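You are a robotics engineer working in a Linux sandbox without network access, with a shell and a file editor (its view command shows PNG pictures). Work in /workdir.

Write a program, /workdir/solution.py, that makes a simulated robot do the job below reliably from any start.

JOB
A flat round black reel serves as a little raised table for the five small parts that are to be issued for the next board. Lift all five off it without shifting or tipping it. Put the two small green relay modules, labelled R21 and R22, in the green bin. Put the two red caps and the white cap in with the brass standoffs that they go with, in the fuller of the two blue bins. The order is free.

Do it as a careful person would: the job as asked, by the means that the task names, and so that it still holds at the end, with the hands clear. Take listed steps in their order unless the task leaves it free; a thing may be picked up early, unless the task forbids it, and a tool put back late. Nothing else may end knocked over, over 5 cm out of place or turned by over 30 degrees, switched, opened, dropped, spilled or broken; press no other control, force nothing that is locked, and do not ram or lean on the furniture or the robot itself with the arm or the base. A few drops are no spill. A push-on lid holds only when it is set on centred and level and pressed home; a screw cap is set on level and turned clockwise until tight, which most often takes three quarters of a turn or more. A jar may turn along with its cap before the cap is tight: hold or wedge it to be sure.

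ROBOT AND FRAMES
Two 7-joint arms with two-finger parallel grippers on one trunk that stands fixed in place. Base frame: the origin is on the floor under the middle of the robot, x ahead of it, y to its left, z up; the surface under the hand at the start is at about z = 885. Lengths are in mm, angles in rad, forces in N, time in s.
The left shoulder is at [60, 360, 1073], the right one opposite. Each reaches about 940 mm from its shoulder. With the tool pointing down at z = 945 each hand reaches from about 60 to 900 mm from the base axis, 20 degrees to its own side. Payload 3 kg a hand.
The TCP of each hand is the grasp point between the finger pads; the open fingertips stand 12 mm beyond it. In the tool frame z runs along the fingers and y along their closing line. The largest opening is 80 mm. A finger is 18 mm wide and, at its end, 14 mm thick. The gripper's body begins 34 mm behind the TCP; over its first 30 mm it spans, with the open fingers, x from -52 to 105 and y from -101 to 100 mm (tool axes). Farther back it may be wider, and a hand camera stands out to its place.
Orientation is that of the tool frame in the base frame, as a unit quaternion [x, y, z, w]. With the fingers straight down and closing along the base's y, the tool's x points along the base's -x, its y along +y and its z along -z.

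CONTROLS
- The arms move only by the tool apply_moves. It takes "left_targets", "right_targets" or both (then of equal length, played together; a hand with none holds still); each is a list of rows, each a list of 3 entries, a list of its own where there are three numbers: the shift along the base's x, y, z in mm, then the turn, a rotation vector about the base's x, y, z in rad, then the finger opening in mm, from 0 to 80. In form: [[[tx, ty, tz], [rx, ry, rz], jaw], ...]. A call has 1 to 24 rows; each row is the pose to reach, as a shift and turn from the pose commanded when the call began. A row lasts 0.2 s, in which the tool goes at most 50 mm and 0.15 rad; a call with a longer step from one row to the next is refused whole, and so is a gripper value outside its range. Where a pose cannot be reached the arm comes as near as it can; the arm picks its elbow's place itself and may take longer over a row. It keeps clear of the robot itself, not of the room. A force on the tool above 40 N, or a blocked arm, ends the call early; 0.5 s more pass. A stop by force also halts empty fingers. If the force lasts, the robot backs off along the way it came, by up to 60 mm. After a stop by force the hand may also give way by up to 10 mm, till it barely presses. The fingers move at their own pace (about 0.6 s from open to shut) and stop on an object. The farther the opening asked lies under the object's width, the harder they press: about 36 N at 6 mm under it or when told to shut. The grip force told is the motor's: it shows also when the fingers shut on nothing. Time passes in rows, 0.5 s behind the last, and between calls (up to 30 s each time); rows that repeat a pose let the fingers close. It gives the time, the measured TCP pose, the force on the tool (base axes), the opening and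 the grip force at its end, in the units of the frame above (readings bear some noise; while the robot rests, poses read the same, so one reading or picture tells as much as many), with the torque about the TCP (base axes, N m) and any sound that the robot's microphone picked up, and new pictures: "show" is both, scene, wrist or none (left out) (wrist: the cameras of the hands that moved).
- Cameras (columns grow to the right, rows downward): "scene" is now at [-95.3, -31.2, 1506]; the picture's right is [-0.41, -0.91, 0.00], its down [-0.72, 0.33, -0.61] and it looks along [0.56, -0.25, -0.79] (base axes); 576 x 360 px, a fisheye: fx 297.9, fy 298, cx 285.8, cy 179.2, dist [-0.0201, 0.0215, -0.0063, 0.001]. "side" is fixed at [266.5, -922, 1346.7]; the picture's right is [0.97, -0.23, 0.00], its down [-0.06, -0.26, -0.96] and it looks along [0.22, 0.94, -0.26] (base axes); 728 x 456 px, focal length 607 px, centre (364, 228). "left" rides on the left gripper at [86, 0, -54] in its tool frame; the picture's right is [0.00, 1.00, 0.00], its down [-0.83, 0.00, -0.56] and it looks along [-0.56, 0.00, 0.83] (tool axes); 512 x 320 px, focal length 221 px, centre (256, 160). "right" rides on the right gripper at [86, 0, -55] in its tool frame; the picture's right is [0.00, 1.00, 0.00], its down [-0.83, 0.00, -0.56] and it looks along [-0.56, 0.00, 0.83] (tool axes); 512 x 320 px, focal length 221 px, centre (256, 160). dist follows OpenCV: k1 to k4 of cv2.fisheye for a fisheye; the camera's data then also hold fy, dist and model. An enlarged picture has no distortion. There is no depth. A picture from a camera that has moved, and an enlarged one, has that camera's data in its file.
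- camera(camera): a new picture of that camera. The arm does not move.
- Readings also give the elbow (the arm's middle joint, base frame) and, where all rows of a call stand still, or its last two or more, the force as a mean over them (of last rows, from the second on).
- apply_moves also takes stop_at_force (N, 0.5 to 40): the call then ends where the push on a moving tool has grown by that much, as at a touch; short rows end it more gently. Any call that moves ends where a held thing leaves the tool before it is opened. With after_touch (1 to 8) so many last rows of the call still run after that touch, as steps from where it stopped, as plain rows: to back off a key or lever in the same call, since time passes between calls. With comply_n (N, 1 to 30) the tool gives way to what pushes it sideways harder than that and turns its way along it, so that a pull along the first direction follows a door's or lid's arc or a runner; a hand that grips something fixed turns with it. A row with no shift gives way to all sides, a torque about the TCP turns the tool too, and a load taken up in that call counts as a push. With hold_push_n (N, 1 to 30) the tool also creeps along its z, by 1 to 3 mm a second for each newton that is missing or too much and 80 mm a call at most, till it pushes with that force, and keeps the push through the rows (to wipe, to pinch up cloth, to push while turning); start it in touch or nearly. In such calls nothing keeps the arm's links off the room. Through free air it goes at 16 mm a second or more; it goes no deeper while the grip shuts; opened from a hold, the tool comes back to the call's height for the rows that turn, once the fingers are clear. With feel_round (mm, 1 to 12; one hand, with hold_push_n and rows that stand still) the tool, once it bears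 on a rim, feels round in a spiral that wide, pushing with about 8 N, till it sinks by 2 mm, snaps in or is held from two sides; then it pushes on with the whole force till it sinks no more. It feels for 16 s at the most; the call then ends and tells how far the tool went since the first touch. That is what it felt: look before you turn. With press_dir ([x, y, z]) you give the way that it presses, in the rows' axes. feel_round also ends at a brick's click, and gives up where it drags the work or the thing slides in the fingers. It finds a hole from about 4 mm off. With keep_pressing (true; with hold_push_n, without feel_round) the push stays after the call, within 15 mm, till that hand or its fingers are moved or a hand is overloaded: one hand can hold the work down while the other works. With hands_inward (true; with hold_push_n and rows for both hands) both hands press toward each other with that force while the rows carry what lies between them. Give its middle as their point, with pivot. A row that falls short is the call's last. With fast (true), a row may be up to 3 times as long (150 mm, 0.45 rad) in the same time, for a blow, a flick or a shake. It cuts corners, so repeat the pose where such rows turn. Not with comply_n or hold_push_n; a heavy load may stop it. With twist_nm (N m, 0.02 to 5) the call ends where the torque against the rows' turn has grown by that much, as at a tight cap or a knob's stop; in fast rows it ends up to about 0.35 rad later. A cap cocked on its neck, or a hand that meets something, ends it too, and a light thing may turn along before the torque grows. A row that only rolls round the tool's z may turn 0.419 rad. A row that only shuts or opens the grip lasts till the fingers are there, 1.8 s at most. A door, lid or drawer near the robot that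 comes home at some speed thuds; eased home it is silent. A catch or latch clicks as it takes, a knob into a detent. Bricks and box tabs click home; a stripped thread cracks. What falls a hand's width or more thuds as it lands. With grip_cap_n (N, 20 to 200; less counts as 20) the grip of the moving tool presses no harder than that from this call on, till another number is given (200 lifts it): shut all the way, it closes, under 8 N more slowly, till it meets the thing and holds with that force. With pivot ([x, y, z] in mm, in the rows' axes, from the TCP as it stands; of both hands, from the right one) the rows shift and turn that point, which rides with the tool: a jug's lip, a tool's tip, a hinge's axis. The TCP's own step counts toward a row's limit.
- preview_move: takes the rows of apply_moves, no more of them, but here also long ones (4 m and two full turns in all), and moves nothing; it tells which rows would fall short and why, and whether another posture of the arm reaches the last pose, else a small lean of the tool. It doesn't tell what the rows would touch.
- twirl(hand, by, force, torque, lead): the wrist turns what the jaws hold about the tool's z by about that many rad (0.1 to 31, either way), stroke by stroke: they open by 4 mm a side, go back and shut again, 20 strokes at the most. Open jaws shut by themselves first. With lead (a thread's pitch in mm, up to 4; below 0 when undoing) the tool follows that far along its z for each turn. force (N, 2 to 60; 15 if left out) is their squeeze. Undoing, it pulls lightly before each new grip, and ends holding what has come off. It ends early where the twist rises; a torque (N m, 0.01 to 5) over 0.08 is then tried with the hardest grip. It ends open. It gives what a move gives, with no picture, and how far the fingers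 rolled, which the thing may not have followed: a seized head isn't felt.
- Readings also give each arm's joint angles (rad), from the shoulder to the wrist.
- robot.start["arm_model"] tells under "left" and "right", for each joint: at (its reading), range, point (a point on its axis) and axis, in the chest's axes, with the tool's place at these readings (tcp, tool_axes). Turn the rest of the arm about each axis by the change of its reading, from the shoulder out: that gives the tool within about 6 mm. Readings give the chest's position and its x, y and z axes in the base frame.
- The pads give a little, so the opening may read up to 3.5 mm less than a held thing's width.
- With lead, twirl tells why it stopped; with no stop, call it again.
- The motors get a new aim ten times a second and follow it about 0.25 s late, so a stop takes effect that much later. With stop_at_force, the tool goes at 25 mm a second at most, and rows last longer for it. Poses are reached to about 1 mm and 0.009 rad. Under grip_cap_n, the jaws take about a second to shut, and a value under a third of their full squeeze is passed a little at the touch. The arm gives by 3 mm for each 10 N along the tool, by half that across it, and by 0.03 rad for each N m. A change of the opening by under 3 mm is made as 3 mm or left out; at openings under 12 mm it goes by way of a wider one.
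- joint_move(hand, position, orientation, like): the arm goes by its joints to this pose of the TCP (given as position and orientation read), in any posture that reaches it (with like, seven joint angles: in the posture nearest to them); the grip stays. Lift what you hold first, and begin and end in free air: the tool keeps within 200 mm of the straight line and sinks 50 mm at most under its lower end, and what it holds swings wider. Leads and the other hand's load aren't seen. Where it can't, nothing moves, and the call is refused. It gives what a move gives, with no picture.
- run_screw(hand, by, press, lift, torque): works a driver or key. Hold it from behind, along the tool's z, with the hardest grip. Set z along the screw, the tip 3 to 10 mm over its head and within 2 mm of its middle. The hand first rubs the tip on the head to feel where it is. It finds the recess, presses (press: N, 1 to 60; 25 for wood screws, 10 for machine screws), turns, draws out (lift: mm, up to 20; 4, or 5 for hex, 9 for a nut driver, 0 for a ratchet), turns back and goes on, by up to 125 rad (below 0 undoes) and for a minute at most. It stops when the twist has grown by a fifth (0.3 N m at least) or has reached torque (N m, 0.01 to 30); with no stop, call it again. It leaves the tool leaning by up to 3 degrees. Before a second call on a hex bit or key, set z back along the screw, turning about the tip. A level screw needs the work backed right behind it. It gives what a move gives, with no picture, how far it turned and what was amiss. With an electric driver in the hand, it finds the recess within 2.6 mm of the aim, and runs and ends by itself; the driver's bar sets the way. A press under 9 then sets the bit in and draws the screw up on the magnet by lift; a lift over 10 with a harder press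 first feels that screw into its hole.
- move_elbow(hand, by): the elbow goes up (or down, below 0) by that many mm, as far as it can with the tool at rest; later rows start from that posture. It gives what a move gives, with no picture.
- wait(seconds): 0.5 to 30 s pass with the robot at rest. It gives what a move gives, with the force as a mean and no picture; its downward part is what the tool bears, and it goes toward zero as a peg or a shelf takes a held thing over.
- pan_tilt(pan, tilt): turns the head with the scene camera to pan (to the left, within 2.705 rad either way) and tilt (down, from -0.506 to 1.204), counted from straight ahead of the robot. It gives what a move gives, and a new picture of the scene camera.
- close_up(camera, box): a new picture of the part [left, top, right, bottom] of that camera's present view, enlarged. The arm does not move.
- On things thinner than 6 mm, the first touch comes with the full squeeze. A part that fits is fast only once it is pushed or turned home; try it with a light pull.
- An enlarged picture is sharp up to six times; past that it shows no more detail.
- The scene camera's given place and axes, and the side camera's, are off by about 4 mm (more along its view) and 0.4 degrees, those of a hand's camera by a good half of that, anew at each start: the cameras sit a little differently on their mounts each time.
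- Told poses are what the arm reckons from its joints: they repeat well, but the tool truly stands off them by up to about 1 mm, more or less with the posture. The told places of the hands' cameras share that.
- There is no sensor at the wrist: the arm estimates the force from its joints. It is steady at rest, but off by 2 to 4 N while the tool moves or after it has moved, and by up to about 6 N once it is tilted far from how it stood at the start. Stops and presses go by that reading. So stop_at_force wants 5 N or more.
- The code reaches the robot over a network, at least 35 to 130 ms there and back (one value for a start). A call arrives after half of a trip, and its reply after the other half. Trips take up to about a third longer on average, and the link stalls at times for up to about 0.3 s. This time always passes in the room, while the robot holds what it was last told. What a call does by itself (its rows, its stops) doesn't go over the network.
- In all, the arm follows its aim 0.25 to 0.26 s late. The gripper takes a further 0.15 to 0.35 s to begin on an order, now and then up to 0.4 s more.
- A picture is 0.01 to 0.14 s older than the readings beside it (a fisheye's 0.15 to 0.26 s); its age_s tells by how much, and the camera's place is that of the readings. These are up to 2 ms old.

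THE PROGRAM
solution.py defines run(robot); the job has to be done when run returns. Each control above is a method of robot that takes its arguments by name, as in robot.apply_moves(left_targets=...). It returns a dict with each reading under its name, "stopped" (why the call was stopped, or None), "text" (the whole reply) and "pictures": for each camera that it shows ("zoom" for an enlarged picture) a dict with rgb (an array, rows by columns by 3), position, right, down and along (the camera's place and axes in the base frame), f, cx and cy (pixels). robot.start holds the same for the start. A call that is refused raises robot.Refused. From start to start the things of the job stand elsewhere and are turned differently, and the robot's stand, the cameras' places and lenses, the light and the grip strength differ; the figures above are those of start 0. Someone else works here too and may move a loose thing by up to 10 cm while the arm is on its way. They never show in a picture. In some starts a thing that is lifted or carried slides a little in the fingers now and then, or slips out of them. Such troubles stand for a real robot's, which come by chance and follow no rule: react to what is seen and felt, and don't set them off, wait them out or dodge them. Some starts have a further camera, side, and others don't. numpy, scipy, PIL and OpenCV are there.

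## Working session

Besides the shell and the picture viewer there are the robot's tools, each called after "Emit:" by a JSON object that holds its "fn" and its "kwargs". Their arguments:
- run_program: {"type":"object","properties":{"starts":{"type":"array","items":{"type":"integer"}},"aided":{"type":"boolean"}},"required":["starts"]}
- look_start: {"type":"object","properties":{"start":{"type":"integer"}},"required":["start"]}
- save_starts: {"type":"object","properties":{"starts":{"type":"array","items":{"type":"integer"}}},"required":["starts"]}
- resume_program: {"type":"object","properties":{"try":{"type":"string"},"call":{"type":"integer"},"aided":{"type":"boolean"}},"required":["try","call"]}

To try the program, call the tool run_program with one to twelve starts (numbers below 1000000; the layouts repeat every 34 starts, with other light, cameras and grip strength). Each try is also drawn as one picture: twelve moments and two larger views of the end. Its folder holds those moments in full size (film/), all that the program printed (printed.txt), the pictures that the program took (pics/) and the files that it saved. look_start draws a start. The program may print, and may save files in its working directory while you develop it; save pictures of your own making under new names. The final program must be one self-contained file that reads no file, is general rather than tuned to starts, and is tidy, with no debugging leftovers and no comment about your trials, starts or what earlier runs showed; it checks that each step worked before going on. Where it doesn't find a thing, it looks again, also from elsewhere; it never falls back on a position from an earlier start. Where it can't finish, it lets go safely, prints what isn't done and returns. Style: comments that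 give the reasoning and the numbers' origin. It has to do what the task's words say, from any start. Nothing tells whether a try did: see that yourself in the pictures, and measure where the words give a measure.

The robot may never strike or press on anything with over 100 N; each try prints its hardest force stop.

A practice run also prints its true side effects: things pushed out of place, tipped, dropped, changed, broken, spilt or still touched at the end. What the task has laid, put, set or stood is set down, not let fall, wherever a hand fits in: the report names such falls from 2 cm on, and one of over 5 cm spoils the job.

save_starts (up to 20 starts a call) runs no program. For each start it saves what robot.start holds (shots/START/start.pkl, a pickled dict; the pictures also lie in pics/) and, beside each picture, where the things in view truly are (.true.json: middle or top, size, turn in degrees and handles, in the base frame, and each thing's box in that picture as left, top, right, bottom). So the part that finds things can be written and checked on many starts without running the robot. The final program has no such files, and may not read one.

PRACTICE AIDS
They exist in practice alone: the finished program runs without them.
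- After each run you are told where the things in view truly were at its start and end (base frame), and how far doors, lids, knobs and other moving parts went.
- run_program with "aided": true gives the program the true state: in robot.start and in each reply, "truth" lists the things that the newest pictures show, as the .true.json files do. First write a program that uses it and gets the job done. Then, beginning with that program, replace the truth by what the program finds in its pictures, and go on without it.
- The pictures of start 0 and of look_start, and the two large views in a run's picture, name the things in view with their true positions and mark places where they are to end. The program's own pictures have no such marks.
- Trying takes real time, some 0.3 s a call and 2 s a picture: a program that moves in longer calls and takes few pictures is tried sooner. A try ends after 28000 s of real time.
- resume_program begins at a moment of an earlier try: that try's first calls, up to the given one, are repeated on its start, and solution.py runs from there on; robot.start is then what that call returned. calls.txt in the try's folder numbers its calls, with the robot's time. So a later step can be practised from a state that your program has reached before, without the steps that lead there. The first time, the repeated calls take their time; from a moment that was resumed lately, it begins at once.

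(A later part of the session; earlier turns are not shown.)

```bash
cd /workdir && ls src && wc -l src/*.py && cat build.sh && grep -n "def find_modules" -A75 src/*.py | head -200
```

```text
a_geom.py
b_view.py
c_find.py
d_arm.py
e_plan.py
f_job.py
z_dbg.py
   99 src/a_geom.py
  223 src/b_view.py
  135 src/c_find.py
  172 src/d_arm.py
  173 src/e_plan.py
  460 src/f_job.py
   70 src/z_dbg.py
 1332 total
#!/bin/bash
cd /workdir; cat src/[a-y]_*.py > solution.py; [ "$1" = dbg ] && cat src/z_dbg.py >> solution.py; python3 -m py_compile solution.py; wc -l solution.py
src/c_find.py:71:def find_modules(views, floor, extent, ground):
src/c_find.py-72-    """Yields (merit, module). They are known by the blue relay, or else by the plain green back."""
src/c_find.py-73-    model = [(None if colour == ground else colour, points) for colour, points in MODULE]
src/c_find.py-74-    turns = [level(0, 0, 0, yaw) for yaw in np.arange(12) * np.pi / 6]
src/c_find.py-75-    # From straight above, the relay's label leaves only a thin blue ring: a faint patch will do.
src/c_find.py-76-    for seed, _ in patches(views[:1], 'blue', floor + 13 * UP, extent + 15, (0, 0, 9), 4, 0.06):
src/c_find.py-77-        flat = [Thing('module', seed @ turn @ frame([*-RELAY[:2], -13]), model) for turn in turns]
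src/c_find.py-78-        part = best_fit(views, flat, 9, UPRIGHT)
src/c_find.py-79-        yield part.support + 0.1, part              # flat on the floor is likeliest, and measured best
src/c_find.py-80-        if part.support < 0.7:
src/c_find.py-81-            on_edge = [part.at(seed @ turn @ frame([0, 0, 16], ON_EDGE) @ frame(-RELAY * [1, 1, 0.5]))
src/c_find.py-82-                       for turn in turns]
src/c_find.py-83-            part = best_fit(views, flat + on_edge, 12, ANY_WAY)
src/c_find.py-84-            yield part.support, part
src/c_find.py-85-    if ground != 'green':
src/c_find.py-86-        for seed, _ in patches(views[:1], 'green', floor + 19 * UP, extent, (34, 20, 5), 4, 0.35):
src/c_find.py-87-            back = best_fit(views, [Thing('module', seed @ frame([0, 0, 0], UPSIDE_DOWN), model)], 12, ANY_WAY)
src/c_find.py-88-            # A bare rectangle is weaker evidence, and the same both ways round: it rests on its high side.
src/c_find.py-89-            part = min((back.at(back.pose @ turn, back.support) for turn in turns[::6]),
src/c_find.py-90-                       key=lambda way: abs(way.foot - floor[2]))
src/c_find.py-91-            yield part.support - 0.25, part
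src/c_find.py-92-
src/c_find.py-93-
src/c_find.py-94-def find_caps(views, kind, floor, extent, ground):
src/c_find.py-95-    """Yields (merit, cap), standing or lying. Lettering and glints are told from it by their dark gaps."""
src/c_find.py-96-    # White on the bench has a soft outline; there it has to stand out as a clean patch instead.
src/c_find.py-97-    faint = (kind, ground) == ('white cap', 'bench')
src/c_find.py-98-    colour, least, allowance = ('cool', 0.62, 0.25) if faint else (kind.split()[0], 0.2, 0.0)
src/c_find.py-99-    core = np.vstack([drum(6, (3, 9)), drum(3, (6,)), drum(2, (14,), corners=8)])
src/c_find.py-100-
src/c_find.py-101-    def merit(cap):
src/c_find.py-102-        gaps = np.mean([view.colour_at(colour, carry(cap.pose, core)) < 0.2 for view in views])
src/c_find.py-103-        return cap.support - 2.5 * gaps + allowance
src/c_find.py-104-
src/c_find.py-105-    seeds = patches(views[:1] if ground else views, colour, floor + 9 * UP, extent, (0, 0, 8), 8, least)
src/c_find.py-106-    for seed, contrast in seeds:
src/c_find.py-107-        guess = Thing(kind, raised(seed, -9), cap_model(colour))
src/c_find.py-108-        if ground == 'blue':                        # in a bin's shade only its lit side may show
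src/c_find.py-109-            yield min(contrast + 0.05, 0.6), guess
src/c_find.py-110-        part = fit(views, guess, 5)
src/c_find.py-111-        yield merit(part) + 0.1, part
src/c_find.py-112-        if merit(part) < 0.75:
src/c_find.py-113-            lying = [part.at(seed @ level(0, 0, 0, yaw) @ frame([0, 8, 0], ON_EDGE))
src/c_find.py-114-                     for yaw in np.arange(8) * np.pi / 4]
src/c_find.py-115-            part = best_fit(views, [part, *lying], 6, ANY_WAY if len(views) > 1 else ANY_TILT)
src/c_find.py-116-            yield merit(part), part
src/c_find.py-117-    if kind == 'white cap' and len(views) > 2:      # seen from all round, it needs no outline to be placed
src/c_find.py-118-        for seed, contrast in patches(views, 'shaded', floor + 3 * UP, extent, (0, 0, 7), 4):
src/c_find.py-119-            yield contrast, Thing(kind, raised(seed, -3), cap_model(None))
src/c_find.py-120-
src/c_find.py-121-
src/c_find.py-122-def find_parts(views, kind, floor, extent, ground=None, least=0.5):
src/c_find.py-123-    """The parts of a kind that rest on a level floor, within `extent` of that point on it."""
src/c_find.py-124-    if kind == 'module':
src/c_find.py-125-        rated = find_modules(views, floor, extent, ground)
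src/c_find.py-126-    else:
src/c_find.py-127-        rated = find_caps(views, kind, floor, extent, ground)
src/c_find.py-128-    resting = [(merit, part) for merit, part in rated if merit > least and -7 < part.foot - floor[2] < 25]
src/c_find.py-129-    return distinct(resting, 36 if kind == 'module' else 14)    # two fits to one relay lie up to 29 mm apart
src/c_find.py-130-
src/c_find.py-131-
src/c_find.py-132-def brass_share(view, container):
src/c_find.py-133-    """The share of a bin's floor that brass covers."""
src/c_find.py-134-    floor = box(np.arange(-70, 71, 2), np.arange(-42, 43, 2), (15,))
src/c_find.py-135-    return view.colour_at('brass', carry(container.pose, floor)).mean()
```

```bash
cd /workdir && cat src/a_geom.py src/b_view.py && sed -n 1,70p src/c_find.py
```

```text
"""Clears five small parts off a reel: relay modules to the green bin, caps to the fuller blue bin.

Every thing has a small model of coloured convex solids, whose outline is fitted to the colour
edges in the pictures. The reel tips under a push that the arm cannot feel, so each grip and each
set-down is chosen by its computed clearance, and checked in a last picture from close by.
Lengths are in mm and angles in rad; a pose is a 4 x 4 matrix in the base frame.
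"""
import itertools

import cv2
import numpy as np
from scipy.spatial.transform import Rotation

BENCH = 885.0                   # height of the bench, from the task
UP = np.array([0.0, 0.0, 1.0])
SHOULDER = {'left': np.array([60.0, 360.0]), 'right': np.array([60.0, -360.0])}


class Trouble(Exception):
    """A step did not work out; the caller looks again or gives up."""


def by_merit(option):
    """Sorts tuples that begin with their merit, the best first."""
    return -option[0]


# ---------------------------------------------------------------- geometry

def turned(rotvec):
    return Rotation.from_rotvec(rotvec).as_matrix()


def frame(place, axes=np.eye(3)):
    pose = np.eye(4)
    pose[:3, :3], pose[:3, 3] = axes, place
    return pose


def level(x, y, z, yaw=0.0):
    return frame([x, y, z], turned(yaw * UP))


def carry(pose, points):
    return np.asarray(points, float) @ pose[:3, :3].T + pose[:3, 3]


def raised(pose, by):
    return frame(by * UP) @ pose


def heading(pose):
    return np.arctan2(pose[1, 0], pose[0, 0])


def apart(a, b):
    """Level distance between two poses."""
    return np.linalg.norm(a[:2, 3] - b[:2, 3])


def box(xs, ys, zs):
    return np.array(list(itertools.product(xs, ys, zs)), float)


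def drum(radius, zs, x=0.0, y=0.0, corners=16):
    angles = np.arange(corners) * 2 * np.pi / corners
    return np.array([[x + radius * np.cos(a), y + radius * np.sin(a), z] for a in angles for z in zs])


# ---------------------------------------------------------------- models
# Sizes were triangulated from enlarged hand camera pictures. Each origin is the middle of the
# thing's foot, but the reel's is the middle of its top. Solids are listed from the bottom up.

REEL_RADIUS, REEL_HEIGHT = 89.0, 80.0
REEL = [('dark', drum(REEL_RADIUS, (-13, 0), corners=40))]

RELAY = np.array([14.0, 3.1, 17.6])                          # middle of the relay's top
MODULE = [('green', box((-40, 40), (-26, 26), (0, 1.6))),               # board
          ('white', box((17.5, 37.6), (-20, -9), (1.6,))),              # its label
          ('blue', box((4.6, 23.5), (-4.5, 10.7), (1.6, 17.6))),        # relay
          ('white', box((6, 22), (-0.7, 7.3), (17.6,))),                # its label
          (None, drum(4.3, (1.6, 16), -26, 10.4, 8)),                   # capacitor
          ('green', box((-27.5, -7.7), (-23.7, -10), (1.6, 23.7)))]     # terminal block
ON_EDGE, UPSIDE_DOWN = turned([np.pi / 2, 0, 0]), turned([np.pi, 0, 0])     # how a fallen part may lie


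def cap_model(colour):
    return [(colour, drum(9, (0, 12))), (colour, drum(5, (12, 18)))]


def bin_model(colour):
    """A bin's x runs from its low front to its high back, whose rim has a flange."""
    body = np.vstack([box((-80,), (-48, 48), (0, 32.5)), box((-21.5,), (-48, 48), (44,)),
                      box((75,), (-48, 48), (0, 44))])
    return [(colour, body), (colour, box((-21.5, 83), (-52.7, 52.7), (41.5, 44)))]


MODELS = {'reel': REEL, 'module': MODULE, 'red cap': cap_model('red'), 'white cap': cap_model('white'),
          'green bin': bin_model('green'), 'blue bin': bin_model('blue')}


# ---------------------------------------------------------------- pictures

def ramp(values, low, high):
    return np.clip((values - low) / (high - low), 0, 1).astype(np.float32)


def sample(image, pixels):
    """The image at these (column, row) places; 0 outside of it."""
    flat = np.asarray(pixels, np.float32).reshape(len(pixels), -1, 2)
    values = cv2.remap(image, flat[..., 0], flat[..., 1], cv2.INTER_LINEAR)
    return values.reshape(np.shape(pixels)[:-1] + image.shape[2:])


class View:
    """A picture with its camera, and a map from 0 to 1 for each colour of interest."""

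    def __init__(self, picture, shift=np.zeros(3), covers=()):
        self.picture = picture
        self.axes = np.array([picture['right'], picture['down'], picture['along']], float)
        self.eye = np.array(picture['position'], float) + shift
        self.focal = np.array([picture['f'], picture.get('fy') or picture['f']], float)
        self.centre = np.array([picture['cx'], picture['cy']]) - 0.5     # told from the first pixel's corner
        self.size = np.array(picture['rgb'].shape[1::-1])
        self.covers = list(covers)                  # convex solids that hide what lies behind them

        # Colour cast and exposure differ, so the bright greys (mostly bench) are scaled to 1.
        rgb = cv2.GaussianBlur(picture['rgb'].astype(np.float32), (0, 0), 0.7)
        top, bottom = rgb.max(2), rgb.min(2)
        grey = bottom > 0.65 * top
        bright = grey & (top >= np.percentile(top[grey] if grey.any() else top, 70))
        self.rgb = rgb / np.maximum(np.median(rgb[bright], axis=0) if bright.any() else 0, 130)
        r, g, b = cv2.split(self.rgb.astype(np.float32))
        # Ratios hold in the shade too; the 0.3 keeps the grain of black things from counting.
        # Orange cords and brass have more green than blue, the red caps have not.
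        self.maps = {'green': ramp((g - np.maximum(r, b)) / (g + 0.3), 0.04, 0.34),
                     'blue': ramp((b - np.maximum(r, g)) / (b + 0.3), 0.08, 0.46),
                     'red': ramp((r - g - 3 * np.maximum(g - b, 0)) / (r + 0.3), 0.12, 0.52),
                     'brass': ramp((np.minimum(r, g) - b) / (r + 0.3), 0.05, 0.2)}
        self.maps['stocked'] = np.maximum(self.maps['blue'], self.maps['brass'])    # a bin with its heap
        self.maps['white'] = ramp(self.rgb.min(2), 0.3, 1.0) * (1 - self.maps['brass'])
        # Against the beige bench a white cap shows only by its hue: about 4 % more blue than red.
        hue = cv2.GaussianBlur((b - r) / ((b + r) / 2 + 0.1), (0, 0), 0.8)
        self.maps['cool'] = ramp(hue, 0.005, 0.05) * ramp(hue, 0.14, 0.09) * ramp(self.rgb.min(2), 0.35, 0.5)
        # On white paper it shows only by its shaded side: a grey that is broader than lettering.
        light = cv2.morphologyEx(self.rgb.min(2), cv2.MORPH_CLOSE, np.ones((5, 5)))
        shade = light / np.maximum(cv2.dilate(light, np.ones((41, 41))), 0.7)
        self.maps['shaded'] = ramp(shade, 0.95, 0.8) * ramp(shade, 0.3, 0.42)
        # Green counts as half dark: it may be a module on the reel as well as the bin beside it.
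        self.maps['dark'] = ramp(self.rgb.min(2), 0.85, 0.3) * (1 - 0.6 * self.maps['green'])

    def project(self, points):
        local = (np.asarray(points, float) - self.eye) @ self.axes.T
        across, depth = local[..., :2], local[..., 2:]
        if self.picture.get('model') != 'fisheye':
            return self.centre + self.focal * across / np.maximum(depth, 1.0)
        radius = np.maximum(np.linalg.norm(across, axis=-1, keepdims=True), 1e-9)
        angle = np.arctan2(radius, depth)
        bent = angle * np.polyval([*self.picture['dist'][::-1], 1], angle ** 2)
        return self.centre + self.focal * across * bent / radius

    def scale(self, point):
        """Pixels to the mm at this point."""
        return self.focal[0] / max(np.linalg.norm(point - self.eye), 1.0)

    def shows(self, pixels, margin=3):
        """Which pixels lie in the picture and behind none of the covers."""
        seen = np.all((pixels >= margin) & (pixels < self.size - margin), axis=-1)
        for cover in self.covers:
            seen &= Hull(self.project(cover)).outside(pixels) > margin
        return seen

    def colour_at(self, colour, points):
        return sample(self.maps[colour], self.project(points))


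class Hull:
    """The convex outline of some pixels."""

    def __init__(self, pixels):
        self.order = cv2.convexHull(pixels.astype(np.float32), returnPoints=False).ravel()
        self.corners = pixels[self.order]
        sides = np.roll(self.corners, -1, 0) - self.corners
        self.lengths = np.maximum(np.linalg.norm(sides, axis=1), 1e-6)
        self.normals = sides[:, ::-1] * [1, -1] / self.lengths[:, None]         # outward

    def outside(self, pixels):
        """About how far each pixel lies outside; below 0 inside."""
        return (pixels @ self.normals.T - np.sum(self.corners * self.normals, 1)).max(-1)


def outline(view, model, pose):
    """Yields the colour edges that the model shows: colour, points on them, outward picture normals."""
    from_above = (view.eye - pose[:3, 3]) @ pose[:3, 2] > 0
    solids = [(colour, carry(pose, points)) for colour, points in model[::1 if from_above else -1]]
    hulls = [Hull(view.project(points)) for _, points in solids]
    spacing = max(3.0, max(hull.lengths.sum() for hull in hulls) / 120)
    for i, ((colour, points), hull) in enumerate(zip(solids, hulls)):
        if colour is None:
            continue
        ends = np.cumsum(hull.lengths)
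        along = np.arange(spacing / 2, ends[-1], spacing)
        side = np.searchsorted(ends, along)
        ring = points[hull.order]
        share = ((ends[side] - along) / hull.lengths[side])[:, None]
        spots = ring[side] * share + np.roll(ring, -1, 0)[side] * (1 - share)
        pixels = view.project(spots)
        seen = np.ones(len(spots), bool)
        for j, (other, _) in enumerate(solids):
            if j != i and (j > i or other == colour):       # hidden, or no change of colour there
                seen &= hulls[j].outside(pixels) > -0.3
        if seen.any():
            yield colour, spots[seen], hull.normals[side[seen]]


def edge_offsets(image, pixels, normals, reach):
    """How far out along each normal the map falls most clearly, and by how much it falls there."""
    steps = np.arange(-np.ceil(reach) - 2.5, np.ceil(reach) + 2.6, 0.5)
    profile = sample(image, pixels[:, None] + normals[:, None] * steps[:, None])
    fall = (profile[:, :-10] + profile[:, 2:-8] - profile[:, 8:-2] - profile[:, 10:]) / 2
    steps = steps[5:-5]
    best = np.argmax(fall * np.exp(-0.5 * (steps / reach) ** 2), axis=1)
    height = fall[np.arange(len(best)), best]
    crest = np.maximum(fall - 0.7 * height[:, None], 0) * (np.abs(steps - steps[best, None]) <= 2.5)
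    return crest @ steps / np.maximum(crest.sum(1), 1e-6), height


class Thing:
    """A thing as last seen. Its support is the share of its outline that the pictures bore out."""

    def __init__(self, kind, pose, model=None, support=0.0):
        self.kind, self.pose, self.model, self.support = kind, pose, model or MODELS[kind], support
        self.place = pose[:3, 3]
        self.solids = [carry(pose, points) for _, points in self.model]
        corners = np.vstack(self.solids)
        self.middle, self.foot = (corners.min(0) + corners.max(0)) / 2, corners[:, 2].min()

    def at(self, pose, support=0.0):
        return Thing(self.kind, pose, self.model, support)


# How far a fit may stray from its first guess: along x, y, z, then about them.
NUDGE = np.array([1, 1, 0.01, 1e-4, 1e-4, 0.01])
UPRIGHT = np.array([30, 30, 0.01, 1e-4, 1e-4, 0.5])
ANY_HEIGHT = np.array([30, 30, 30, 1e-4, 1e-4, 0.5])
ANY_TILT = np.array([30, 30, 0.01, 0.4, 0.4, 0.5])
ANY_WAY = np.array([30, 30, 30, 0.4, 0.4, 0.5])


def fit(views, thing, reach, freedom=UPRIGHT):
    """Pulls a thing's model onto its edges in the views, from up to `reach` away (robust Gauss-Newton)."""
    pose, strayed, stiffness = thing.pose, np.zeros(6), np.diag(freedom ** -2.0)
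    # A camera that is 4 mm off along its view shows things up to 2 % too large or small.
    tolerance = max(1.2, 0.017 * np.ptp(thing.model[0][1][:, 0]))
    for span in [*np.geomspace(max(reach, 2.0), 2.0, 6), None]:
        rows, misses, weights, hits, shown = [], [], [], [], []
        for view in views:
            scale = view.scale(pose[:3, 3])
            for colour, spots, normals in outline(view, thing.model, pose):
                pixels = view.project(spots)
                width = max(3.0, (span or 3.0) * scale)
                miss, height = edge_offsets(view.maps[colour], pixels, normals, width)
                slope = np.stack([np.sum((view.project(spots + axis) - pixels) * normals, 1)
                                  for axis in np.eye(3)], 1)
                rows.append(np.hstack([slope, np.cross(spots - pose[:3, 3], slope)]) / width)
                misses.append(miss / width)
                shown.append(view.shows(pixels))
                weights.append(shown[-1] * ramp(height, 0.1, 0.3))
                hits.append(shown[-1] & (height > 0.15) & (np.abs(miss) < max(1.5, tolerance * scale)))
        if sum(map(np.sum, shown)) < 8:
            return thing.at(pose)
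        if span is None:                            # a glimpse of under 40 % can't bear a thing out in full
            shown = np.concatenate(shown)
            return thing.at(pose, np.concatenate(hits).sum() / max(shown.sum(), 0.4 * len(shown)))
        rows, misses, weights = np.vstack(rows), np.concatenate(misses), np.concatenate(weights)
        step = np.zeros(6)
        for _ in range(5):
            weighted = rows.T * (4 * weights / (1 + ((misses - rows @ step) / 0.3) ** 2))
            step = np.linalg.solve(weighted @ rows + stiffness, weighted @ misses - stiffness @ strayed)
        strayed += step
        pose = frame(pose[:3, 3] + step[:3], turned(step[3:]) @ pose[:3, :3])


def misfit(view, thing, reach=8.0):
    """The mean distance from a thing's outline to its edges; an edge that is missing counts as `reach`."""
    scale, misses = view.scale(thing.place), [reach]
    for colour, spots, normals in outline(view, thing.model, thing.pose):
        pixels = view.project(spots)
        miss, height = edge_offsets(view.maps[colour], pixels, normals, reach * scale)
        misses.extend(np.where(height > 0.15, np.abs(miss) / scale, reach)[view.shows(pixels)])
    return np.mean(misses)


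def finger_shift(picture, tool, opening):
    """Where a hand camera truly sits against its told place, in tool axes; None if not seen.

    The dark pads meet the light fingers in a V, which shows the same against any background.
    """
    view = View(picture)
    light = view.rgb.mean(2).astype(np.float32)
    share = np.linspace(0.2, 0.85, 10)[:, None]
    spots, normals = [], []
    for side, arm in itertools.product((-1, 1), ([0, 0, 14.0], [-17.0, 0, 0])):
        line = carry(tool, [10.9, side * (opening / 2 + 8.3), -5.45] + share * arm)
        way = np.diff(view.project(line[[0, -1]]), axis=0)[0]
        normal = way[::-1] * [1, -1] / np.linalg.norm(way)
        spots.append(line)
        normals.append(np.tile(normal * np.sign(normal[0] * side), (len(line), 1)))
    spots, normals = np.vstack(spots), np.vstack(normals)

    def contrast(shifts):
        pixels = view.project(spots - (shifts @ tool[:3, :3].T)[:, None])
        rise = sample(light, pixels + 1.2 * normals) - sample(light, pixels - 1.2 * normals)
        return np.prod(np.maximum(rise.reshape(len(shifts), 4, -1).mean(2), 0), 1) ** 0.25

    shift = np.zeros(3)
    for span, step in ((11, 0.8), (1.0, 0.125)):        # the mount is off by some mm, most along the view
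        ticks = np.arange(-span, span + 0.01, step)
        shifts = shift + box(ticks, ticks, ticks)
        scores = contrast(shifts)
        shift = shifts[scores.argmax()]
    return shift if scores.max() > 0.06 else None


# ---------------------------------------------------------------- finding things

def patches(views, colour, middle, extent, shape, limit, least=0.2):
    """Where a level patch has this colour in all the views, unlike its surroundings: (pose, contrast).

    The search covers `extent` to each side of `middle`, at that height. The patch's shape is a
    rectangle of half sides a and b, grown by a radius.
    """
    a, b, radius = shape
    step = np.clip((b + radius) / 8, 1.5, 4)
    band = 3 * step
    ticks = np.arange(-extent - a - radius - 2 * band, extent + a + radius + 2 * band, step)
    points = middle + np.dstack([*np.meshgrid(ticks, ticks, indexing='ij'), np.zeros((len(ticks),) * 2)])
    chart = np.min([view.colour_at(colour, points) for view in views], 0)
    half = int((np.hypot(a, b) + radius + 2 * band) / step) + 1
    x, y = step * np.mgrid[-half:half + 1, -half:half + 1]
    yaws = np.arange(0, np.pi, np.pi / 18) if a else np.zeros(1)
    scores = []
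    for c, s in zip(np.cos(yaws), np.sin(yaws)):
        out = np.hypot(np.maximum(abs(c * x + s * y) - a, 0), np.maximum(abs(c * y - s * x) - b, 0)) - radius
        inside, around = out <= 0, (out > band) & (out <= 2 * band)
        scores.append(cv2.filter2D(chart, -1, inside / inside.sum() - around / around.sum()))
    score, turn = np.max(scores, 0), np.argmax(scores, 0)
    score[np.abs(points - middle).max(2) > extent] = 0
    poses = []
    while len(poses) < limit and score.max() > least:
        at = np.unravel_index(score.argmax(), score.shape)
        poses.append((level(*points[at], yaws[turn[at]]), score[at]))
        score[np.linalg.norm(points - points[at], axis=2) < 1.6 * (b + radius)] = 0
    return poses


# Colour, patch, the patch's height over the thing's origin and that origin's over the bench.
# The blue bins stand on a plinth 28 mm high. The reel's height is measured again from close by.
FIXTURES = {'reel': ('dark', (0, 0, 84), 0, REEL_HEIGHT),
            'green bin': ('green', (70, 42, 8), 30, 0),
            'blue bin': ('stocked', (70, 42, 8), 35, 28)}


def best_fit(views, guesses, reach, freedom):
    """Fits each guess, and the best two again from nearer."""
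    rough = sorted((fit(views, guess, reach, freedom) for guess in guesses), key=lambda t: -t.support)
    return max((fit(views, thing, reach / 3, freedom) for thing in rough[:2]), key=lambda t: t.support)


def distinct(rated, gap):
    """Of (merit, thing) pairs, the things that have no better one within `gap`; the best first."""
    kept = []
    for _, thing in sorted(rated, key=by_merit):
        if all(np.linalg.norm(thing.middle - other.middle) > gap for other in kept):
            kept.append(thing)
    return kept


def find_fixtures(views, kind, middle, extent):
    """The reel or the bins near `middle`, likeliest first. With two views their height is measured."""
    colour, shape, above, height = FIXTURES[kind]
    middle, rated = np.array([*middle[:2], BENCH + height + above]), []
    freedom = ANY_HEIGHT if len(views) > 1 else UPRIGHT
    for seed, contrast in patches(views[:1], colour, middle, extent, shape, 3 + int(extent / 60)):
        both_ways = [best_fit(views, [Thing(kind, seed @ level(0, 0, -above, turn))], 25, freedom)
                     for turn in (0, np.pi)]
        thing = min(both_ways, key=lambda way: misfit(views[0], way))       # front and back differ by 5 to 10 mm
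        if thing.support > 0.5:                     # green boards have a bin's size, but not its plain colour
            rated.append((thing.support * contrast, thing))
    return distinct(rated, 90)
```

```bash
cd /workdir && cat src/d_arm.py src/e_plan.py
```

```text
# ---------------------------------------------------------------- arms

DOWN = np.diag([-1.0, 1.0, -1.0])           # tool axes with the fingers down and the camera toward the robot
HAND_EYE = np.array([85.6, 0.0, -55.2])     # the hand camera in tool axes, from the task
FINGERTIP = 12.0


def pointing(place, yaw, lean=0.0):
    """A tool pose with the fingers down. Leaning lifts the camera's side."""
    return frame(place, turned(yaw * UP) @ turned([0, lean, 0]) @ DOWN)


def finger_solids(opening):
    """Tip and root of each finger in tool axes; the root is cranked outward, 26 mm in all."""
    solids = []
    for side in (-1, 1):
        def slab(z, inner, outer):
            return box((-10, 10), side * (opening / 2 + np.array([inner, outer])), (z,))
        solids += [np.vstack([slab(FINGERTIP, 0, 14), slab(-6, 0, 14)]),
                   np.vstack([slab(-6, 0, 14), slab(-21, 12, 26), slab(-34, 12, 26)])]
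    return solids


class Arm:
    def __init__(self, robot, side):
        self.robot, self.side = robot, side
        self.shoulder = SHOULDER[side]
        self.eye_shifts = []
        self.read(robot.start)
        self.home = self.joints
        self.aim, self.jaw = self.pose, 80.0
        self.yaw = self.unwound(self.pose)[3]
        if side in robot.start['pictures']:
            self.calibrate(robot.start['pictures'][side])

    def read(self, reply):
        self.pose = frame(reply[self.side + '_position'],
                          Rotation.from_quat(reply[self.side + '_orientation']).as_matrix())
        self.opening = reply[self.side + '_grip_width']
        self.joints = list(reply[self.side + '_joint angles'])

    def is_wound(self):
        """Joints 1 and 3 can wind up against each other on long moves, which costs reach."""
        return max(abs(self.joints[0]), abs(self.joints[2])) > 1.3

    def lift_elbow(self):
        """A high elbow passes over the shoulder as the arm stretches, instead of winding round it."""
        self.read(self.robot.move_elbow(hand=self.side, by=300))

    def unwind(self, pose):
        """Goes to a pose by the joints, into the posture of the start; tells if it could."""
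        try:
            self.read(self.robot.joint_move(hand=self.side, position=pose[:3, 3].tolist(), like=self.home,
                                            orientation=Rotation.from_matrix(pose[:3, :3]).as_quat().tolist()))
        except self.robot.Refused:
            return False
        self.aim, self.yaw = self.pose, self.unwound(self.pose)[3]
        return True

    def bearing(self, pose):
        return np.arctan2(*(pose[:2, 3] - self.shoulder)[::-1])

    def middle_yaw(self, pose):
        """The yaw at which the last wrist joint is mid-range; it turns 2.9 rad either way."""
        return self.bearing(pose) + (0.95 if self.side == 'right' else -0.95)

    def unwound(self, pose, near=None):
        """A pose as x, y, z, yaw and a level tilt vector; the yaw lies within pi of `near`."""
        axis = np.cross(-UP, pose[:3, 2])
        tilt = axis / max(np.linalg.norm(axis), 1e-9) * np.arccos(np.clip(-pose[2, 2], -1, 1))
        near = self.middle_yaw(pose) if near is None else near
        yaw = heading(turned(-tilt) @ pose[:3, :3] @ DOWN)
        return np.array([*pose[:3, 3], near + (yaw - near + np.pi) % (2 * np.pi) - np.pi, *tilt[:2]])

    def strain(self, pose):
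        """0 for an easy pose, about 1 at the limits of the reach or of the wrist's turn.

        The wrist lies 207 mm behind the TCP and 88 mm aside, at most 719 mm from the shoulder.
        """
        behind = pose[:3, 3] - 207 * pose[:3, 2] - [*self.shoulder, 1073]
        along = behind @ pose[:3, 2]
        stretch = np.hypot(np.linalg.norm(behind - along * pose[:3, 2]) - 88, along)
        twist = abs(self.unwound(pose)[3] - self.middle_yaw(pose))
        return max(0, (stretch - 690) / 25, (290 - stretch) / 70, (twist - 2.5) / 0.8)

    def is_there(self):
        return np.linalg.norm(self.pose[:3, 3] - self.aim[:3, 3]) < 4

    def base(self):
        """Rows count from the commanded pose. The measured one, when near it, also takes out the sag."""
        return self.pose if self.is_there() else self.aim

    def path(self, poses, step, turn):
        """Unwound poses along straight legs. Small corrections never spin the wrist the long way round."""
        states = [self.unwound(self.base(), self.yaw)]
        for pose in poses:
            start = states[-1]
            goal = self.unwound(pose, start[3])
            if np.linalg.norm(goal[:2] - start[:2]) > 40 or abs(goal[3] - start[3]) > 0.3:
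                goal = self.unwound(pose)
            way = goal - start
            count = max(np.linalg.norm(way[:3]) / step, (abs(way[3]) + np.linalg.norm(way[4:])) / turn, 1)
            states += list(np.linspace(start, goal, int(np.ceil(count)) + 1)[1:])
        return states[1:]

    def rows(self, states):
        """Each turn runs on from the last one, also past pi, since the robot blends one into the next."""
        base, rows, last = self.base(), [], np.zeros(3)
        for state in states:
            axes = turned([*state[4:], 0]) @ turned(state[3] * UP) @ DOWN
            short = Rotation.from_matrix(axes @ base[:3, :3].T).as_rotvec()
            long = short * (1 - 2 * np.pi / max(np.linalg.norm(short), 1e-9))
            last = long if np.linalg.norm(long - last) < np.linalg.norm(short - last) else short
            rows.append([(state[:3] - base[:3, 3]).tolist(), last.tolist(), self.jaw])
        return rows

    def can_follow(self, poses):
        try:
            reply = self.robot.preview_move(**{self.side + '_targets': self.rows(self.path(poses, 600, 1.2))})
        except self.robot.Refused:
            return False
        return 'fall short' not in reply['text']

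    def follow(self, poses, step=42.0, **options):
        """Goes through the poses and tells why it was stopped, or None."""
        states = self.path(poses, step, 0.12)
        states.append(states[-1])                   # a still row lets the hand settle for a picture
        for first in range(0, len(states), 22):
            part = states[first:first + 22]
            rows = self.rows(part)
            reply = self.robot.apply_moves(**{self.side + '_targets': rows}, **options)
            self.read(reply)
            self.aim = frame(self.aim[:3, 3] + rows[-1][0], turned(rows[-1][1]) @ self.aim[:3, :3])
            self.yaw = part[-1][3]
            if reply['stopped'] or 'out of reach' in reply['text'] and not self.is_there():
                self.aim = self.pose                # later rows count from where it got to
                misses = [np.abs(self.unwound(self.pose, state[3]) - state) for state in part]
                self.yaw = part[np.argmin(np.dot(misses, [1, 1, 1, 100, 100, 100]))][3]
                return reply['stopped']
        return None

    def grip(self, jaw):
        self.jaw = float(jaw)
        still = [[0.0] * 3, [0.0] * 3, self.jaw]
        self.read(self.robot.apply_moves(**{self.side + '_targets': [still] * 2}))
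        return self.opening

    def calibrate(self, picture):
        if len(self.eye_shifts) < 3 and self.opening > 75:
            shift = finger_shift(picture, self.pose, self.opening)
            self.eye_shifts += [] if shift is None else [shift]

    def view(self, covers=()):
        picture = self.robot.camera(camera=self.side)['pictures'][self.side]
        self.calibrate(picture)
        shift = self.pose[:3, :3] @ np.median(self.eye_shifts or [np.zeros(3)], axis=0)
        fingers = [carry(self.pose, solid) for solid in finger_solids(self.opening)]
        return View(picture, shift, [*fingers, *covers])


def vantage(point, yaw, slant, distance, lowest, bulky):
    """A tool pose whose camera sees the point along a line that slants so far from the vertical.

    The camera's axis is 0.59 off the fingers'. The point is put 0.19 above that axis, clear of the
    fingers, or 0.36 to be clear of something bulky in them.
    """
    sight = 0.23 if bulky else 0.4
    pose = pointing(point, yaw, sight + slant) @ frame(-HAND_EYE)
    away = pose[:3, :3] @ [np.sin(sight), 0.0, -np.cos(sight)]
    return frame(away * max(distance, (lowest - pose[2, 3]) / away[2])) @ pose


# ---------------------------------------------------------------- clearances

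ROOMY = 7.0                     # a clearance beyond this is no better; places are known to about 1.5
BIN_FLOOR, BIN_RIM = 3.0, 44.0
BIN_FRONT, BIN_BACK, BIN_SIDE = -77.0, 72.5, 46.5           # the inner faces of a bin's walls
BIN_WALLS = [box((BIN_BACK, 83), (-53, 53), (BIN_RIM,)), box((-80, BIN_FRONT), (-49, 49), (32.5,)),
             *(box((-45, 83), (side * BIN_SIDE, side * 53), (BIN_RIM,)) for side in (-1, 1)),
             *(box((-80, -45), (side * BIN_SIDE, side * 49), (39.5,)) for side in (-1, 1))]
MODULE_BULK = box(np.linspace(-40, 40, 17), np.linspace(-26, 26, 11), (0, 23.7))
# The hand behind its fingers: the long body, the round wrist flange and the camera's bracket.
HAND = np.vstack([box((-19, -6, 6, 19), np.linspace(-101, 101, 26), (-34,)),
                  box((-32, 32), np.linspace(-101, 101, 26), (-43, -65, -90)),
                  box(np.linspace(-32, 32, 9), (-101, 101), (-43, -65, -90)),
                  drum(52, np.arange(-45, -130, -12), corners=48), drum(42, (-45,), corners=32),
                  box(np.linspace(33, 105, 10), np.linspace(-25, 25, 7), (-34, -64))])


def hand_points(opening):
    """Points on the hand's surface in tool axes, 4 to 8 mm apart."""
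    fingers = [box(np.linspace(-9, 9, 5), side * (opening / 2 + np.linspace(crank, 14 + crank, 4)), (z,))
               for side in (-1, 1) for z in np.arange(FINGERTIP, -34, -3)
               for crank in [np.interp(-z, (6, 21), (0, 12))]]
    return np.vstack([*fingers, HAND])


def columns(things):
    """What the hand must keep off, as (outline from above, top): it comes and goes vertically."""
    solids = []
    for thing in things:
        if thing.kind == 'reel':                    # 5 mm wider than it is, since a graze would tip it
            solids.append(carry(thing.pose, drum(REEL_RADIUS + 5, (0,), corners=32)))
        elif thing.kind.endswith('bin'):
            solids += [carry(thing.pose, wall) for wall in BIN_WALLS]
        else:
            solids += [solid for solid in thing.solids if len(solid) > 4]     # all but the flat labels
    return [(Hull(solid[:, :2]), solid[:, 2].max()) for solid in solids]


def clearance(points, obstacles):
    """The least gap between each set of points and the columns. Heights are known better and count double."""
    x, y, z = np.ascontiguousarray(points.reshape(-1, 3).T)
    gaps = np.full(len(x), ROOMY)
    for hull, top in obstacles:
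        (left, near), (right, far) = hull.corners.min(0) - ROOMY, hull.corners.max(0) + ROOMY
        at = np.flatnonzero((z < top + ROOMY / 2) & (x > left) & (x < right) & (y > near) & (y < far))
        gaps[at] = np.minimum(gaps[at], np.maximum(hull.outside(np.c_[x[at], y[at]]), 2 * (z[at] - top)))
    return gaps.reshape(points.shape[:-1]).min(-1)


def is_inside(part, container):
    x, y, z = carry(np.linalg.inv(container.pose), part.middle)
    return BIN_FRONT < x < BIN_BACK and abs(y) < BIN_SIDE and z < BIN_RIM + 3


def is_on_board(part, module):
    return np.all(np.abs(carry(np.linalg.inv(module.pose), part.middle)[:2]) < [43, 29])


class Grip:
    """A way to hold a part: the tool's pose in the part's frame, the width there, and its drawback.

    The stance is the part's pose on a level floor, as it will be set down.
    """

    def __init__(self, pose, width, cost, stance=np.eye(4)):
        self.pose, self.width, self.cost, self.stance = pose, width, cost, stance
        self.wide, self.loose = width + 12, width + 6       # openings to come in and to let go


def lowest_tcp(lean):
    """The height of the TCP at which the fingertips stay 3 mm over a floor."""
    return 3 + FINGERTIP * np.cos(lean) + 9 * abs(np.sin(lean))


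def grips(part):
    """Yields the ways to hold a part. Large leans reach what has fallen beside the reel."""
    leans = (0, 0.25, -0.25, 0.5, 0.75)
    if part.kind != 'module':
        for yaw, lean in itertools.product(np.arange(24) * np.pi / 12, leans):
            tool = pointing([*part.middle[:2], part.foot + 0.5 + lowest_tcp(lean)], yaw, lean)
            yield Grip(np.linalg.inv(part.pose) @ tool, 18.0, 6 * abs(lean))
        return
    # By the relay: the 1.6 mm board can't be pinched without touching the reel. Closing along
    # the board's length, the fingers move 2 mm aside to pass the terminal block.
    for quarter, lean in itertools.product(range(4), leans):
        along = quarter % 2
        tool = pointing([RELAY[0], RELAY[1] + 2 * along, 1.6 + lowest_tcp(lean)], quarter * np.pi / 2, lean)
        yield Grip(tool, (15.2, 18.9)[along], 0.7 * along + 6 * abs(lean))
    # Fallen on its back it is taken across the board, and on its edge by relay and board together.
    on_back, on_edge = frame([0, 0, 23.7], UPSIDE_DOWN), frame([0, 12, 26], ON_EDGE)
    for yaw, lean in itertools.product((0, np.pi), leans):
        tool = pointing([RELAY[0], 12 - RELAY[2] / 2, 35], yaw, lean)
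        yield Grip(np.linalg.inv(on_edge) @ tool, RELAY[2], 6 * abs(lean), on_edge)
        for x, roll in itertools.product((-20, 0, 20), (-0.2, 0, 0.2)):
            tool = frame([x, 0, 26.7], turned([roll, 0, 0])) @ pointing([0, 0, 0], yaw, lean)
            yield Grip(np.linalg.inv(on_back) @ tool, 52.0, 6 * abs(lean) + 0.05 * abs(x), on_back)


def shoves(module, fixtures, obstacles):
    """Yields (merit, start, end) for the shut fingers to push a fallen module about 55 mm into the open.

    They aim at its relay or its terminal block. It goes away from all that is near it, but stays
    50 mm off the bench's front edge, which lies 150 mm before the reel's middle.
    """
    hand, itself, steps = hand_points(0), columns([module]), np.arange(-80, 51, 10)[:, None]
    _, _, relay, _, _, block = module.solids
    near = [thing.pose for thing in fixtures.values() if apart(thing.pose, module.pose) < 220]
    for way in drum(1, (0,), corners=12):
        goal = frame(55 * way) @ module.pose
        gain = min((apart(goal, pose) - apart(module.pose, pose) for pose in near), default=55)
        if gain < 5 or way[0] < -0.1 and goal[0, 3] < fixtures['reel'].place[0] - 100:
            continue
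        for solid, yaw, lean in itertools.product((relay, block), np.arange(12) * np.pi / 6, (0, 0.4, 0.75)):
            aim = pointing([*solid.mean(0)[:2], BENCH + 1.5 + lowest_tcp(lean)], yaw, lean)
            swept = carry(aim, hand) + (steps * way)[:, None]
            start = np.argmax(clearance(swept, itself) < 3) - 1             # the last step short of it
            if 0 <= start < 8 and clearance(swept[start:start + 7], obstacles).min() > 2:
                yield 0.1 * gain - 3 * lean, *(frame(step * way) @ aim for step in steps[[start, start + 6]])


def module_spots(container, grip, obstacles, reel, first):
    """Yields (merit, tool pose) for setting a module down: the best at each end of the bin, for each turn.

    Two modules fit side by side across the bin. The first leaves 68 mm free, at the end away from
    the reel if it can, where the hand has most room. Where the hand can't go all the way down, it
    may let go a little higher; 28 mm is on top of the other module.
    """
    body = carry(grip.stance, np.vstack([MODULE_BULK, carry(grip.pose, hand_points(grip.loose))]))
    body = body[body[:, 2] < REEL_HEIGHT + 30]                  # nothing stands higher
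    for quarter in range(4):
        length, sideways = ((40, (-10, 0, 10)), (26, (-3, 0, 3)))[quarter % 2]
        places = box(np.arange(BIN_FRONT + length + 4, BIN_BACK - length - 3, 4), sideways, (0, 6, 12, 28))
        spot = container.pose @ level(0, 0, BIN_FLOOR, quarter * np.pi / 2)
        shifts = places @ container.pose[:3, :3].T
        room = clearance(carry(spot, body) + shifts[:, None], obstacles)
        merit = room - 0.4 * places[:, 2]
        if first:
            free = np.maximum(places[:, 0] - BIN_FRONT, BIN_BACK - places[:, 0]) - length
            outward = container.place - reel.place
            merit -= 0.5 * np.maximum(68 - free, 0) + 0.03 * shifts[:, :2] @ outward[:2] / np.hypot(*outward[:2])
        for end in (places[:, 0] < 0, places[:, 0] >= 0):
            best = np.argmax(np.where(end & (room > 3), merit, -np.inf))
            if end[best] and room[best] > 3:
                yield merit[best], frame(shifts[best]) @ spot @ grip.stance @ grip.pose


def cap_spots(arm, container, grip, obstacles, view):
    """Yields (merit, tool pose) for setting a cap down in a bin, as deep as the hand can go.

    The bin is far, so the hand leans outward as little as will reach. The heap of standoffs, about
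    25 mm high where it is dense, ends the way down early; best is a low stop with no drop left.
    """
    hand = np.vstack([hand_points(grip.loose), drum(9, (15.5, 0), corners=8)])
    under_cap, under_fingers = box((-6, 0, 6), (-6, 0, 6), (0,)), box((-8, 0, 8), np.linspace(-26, 26, 9), (0,))
    lifts = np.arange(0, 31, 3)
    for x, y, swing in itertools.product(np.arange(-55, 56, 10), np.arange(-24, 25, 12), (-0.35, 0, 0.35)):
        spot = container.pose @ level(x, y, BIN_FLOOR + 16)
        yaw = arm.bearing(spot) + np.pi + swing
        for lean in np.arange(0, 0.8, 0.05):
            tool = pointing(spot[:3, 3], yaw, lean)
            if arm.strain(raised(tool, 55)) < 0.5:
                break
        else:
            continue
        free = clearance(carry(tool, hand) + lifts[:, None, None] * UP, obstacles) > 5
        if free.any():
            lift, flat = lifts[free.argmax()], level(*spot[:3, 3], yaw)
            bed, heap = (np.minimum(40 * view.colour_at('brass', carry(flat, patch)).mean(), 25)
                         for patch in (under_cap, under_fingers))
            stop = max(lift, bed, heap)
            yield ROOMY - 0.1 * stop - 0.3 * (stop - bed) - abs(swing), raised(tool, lift)
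```

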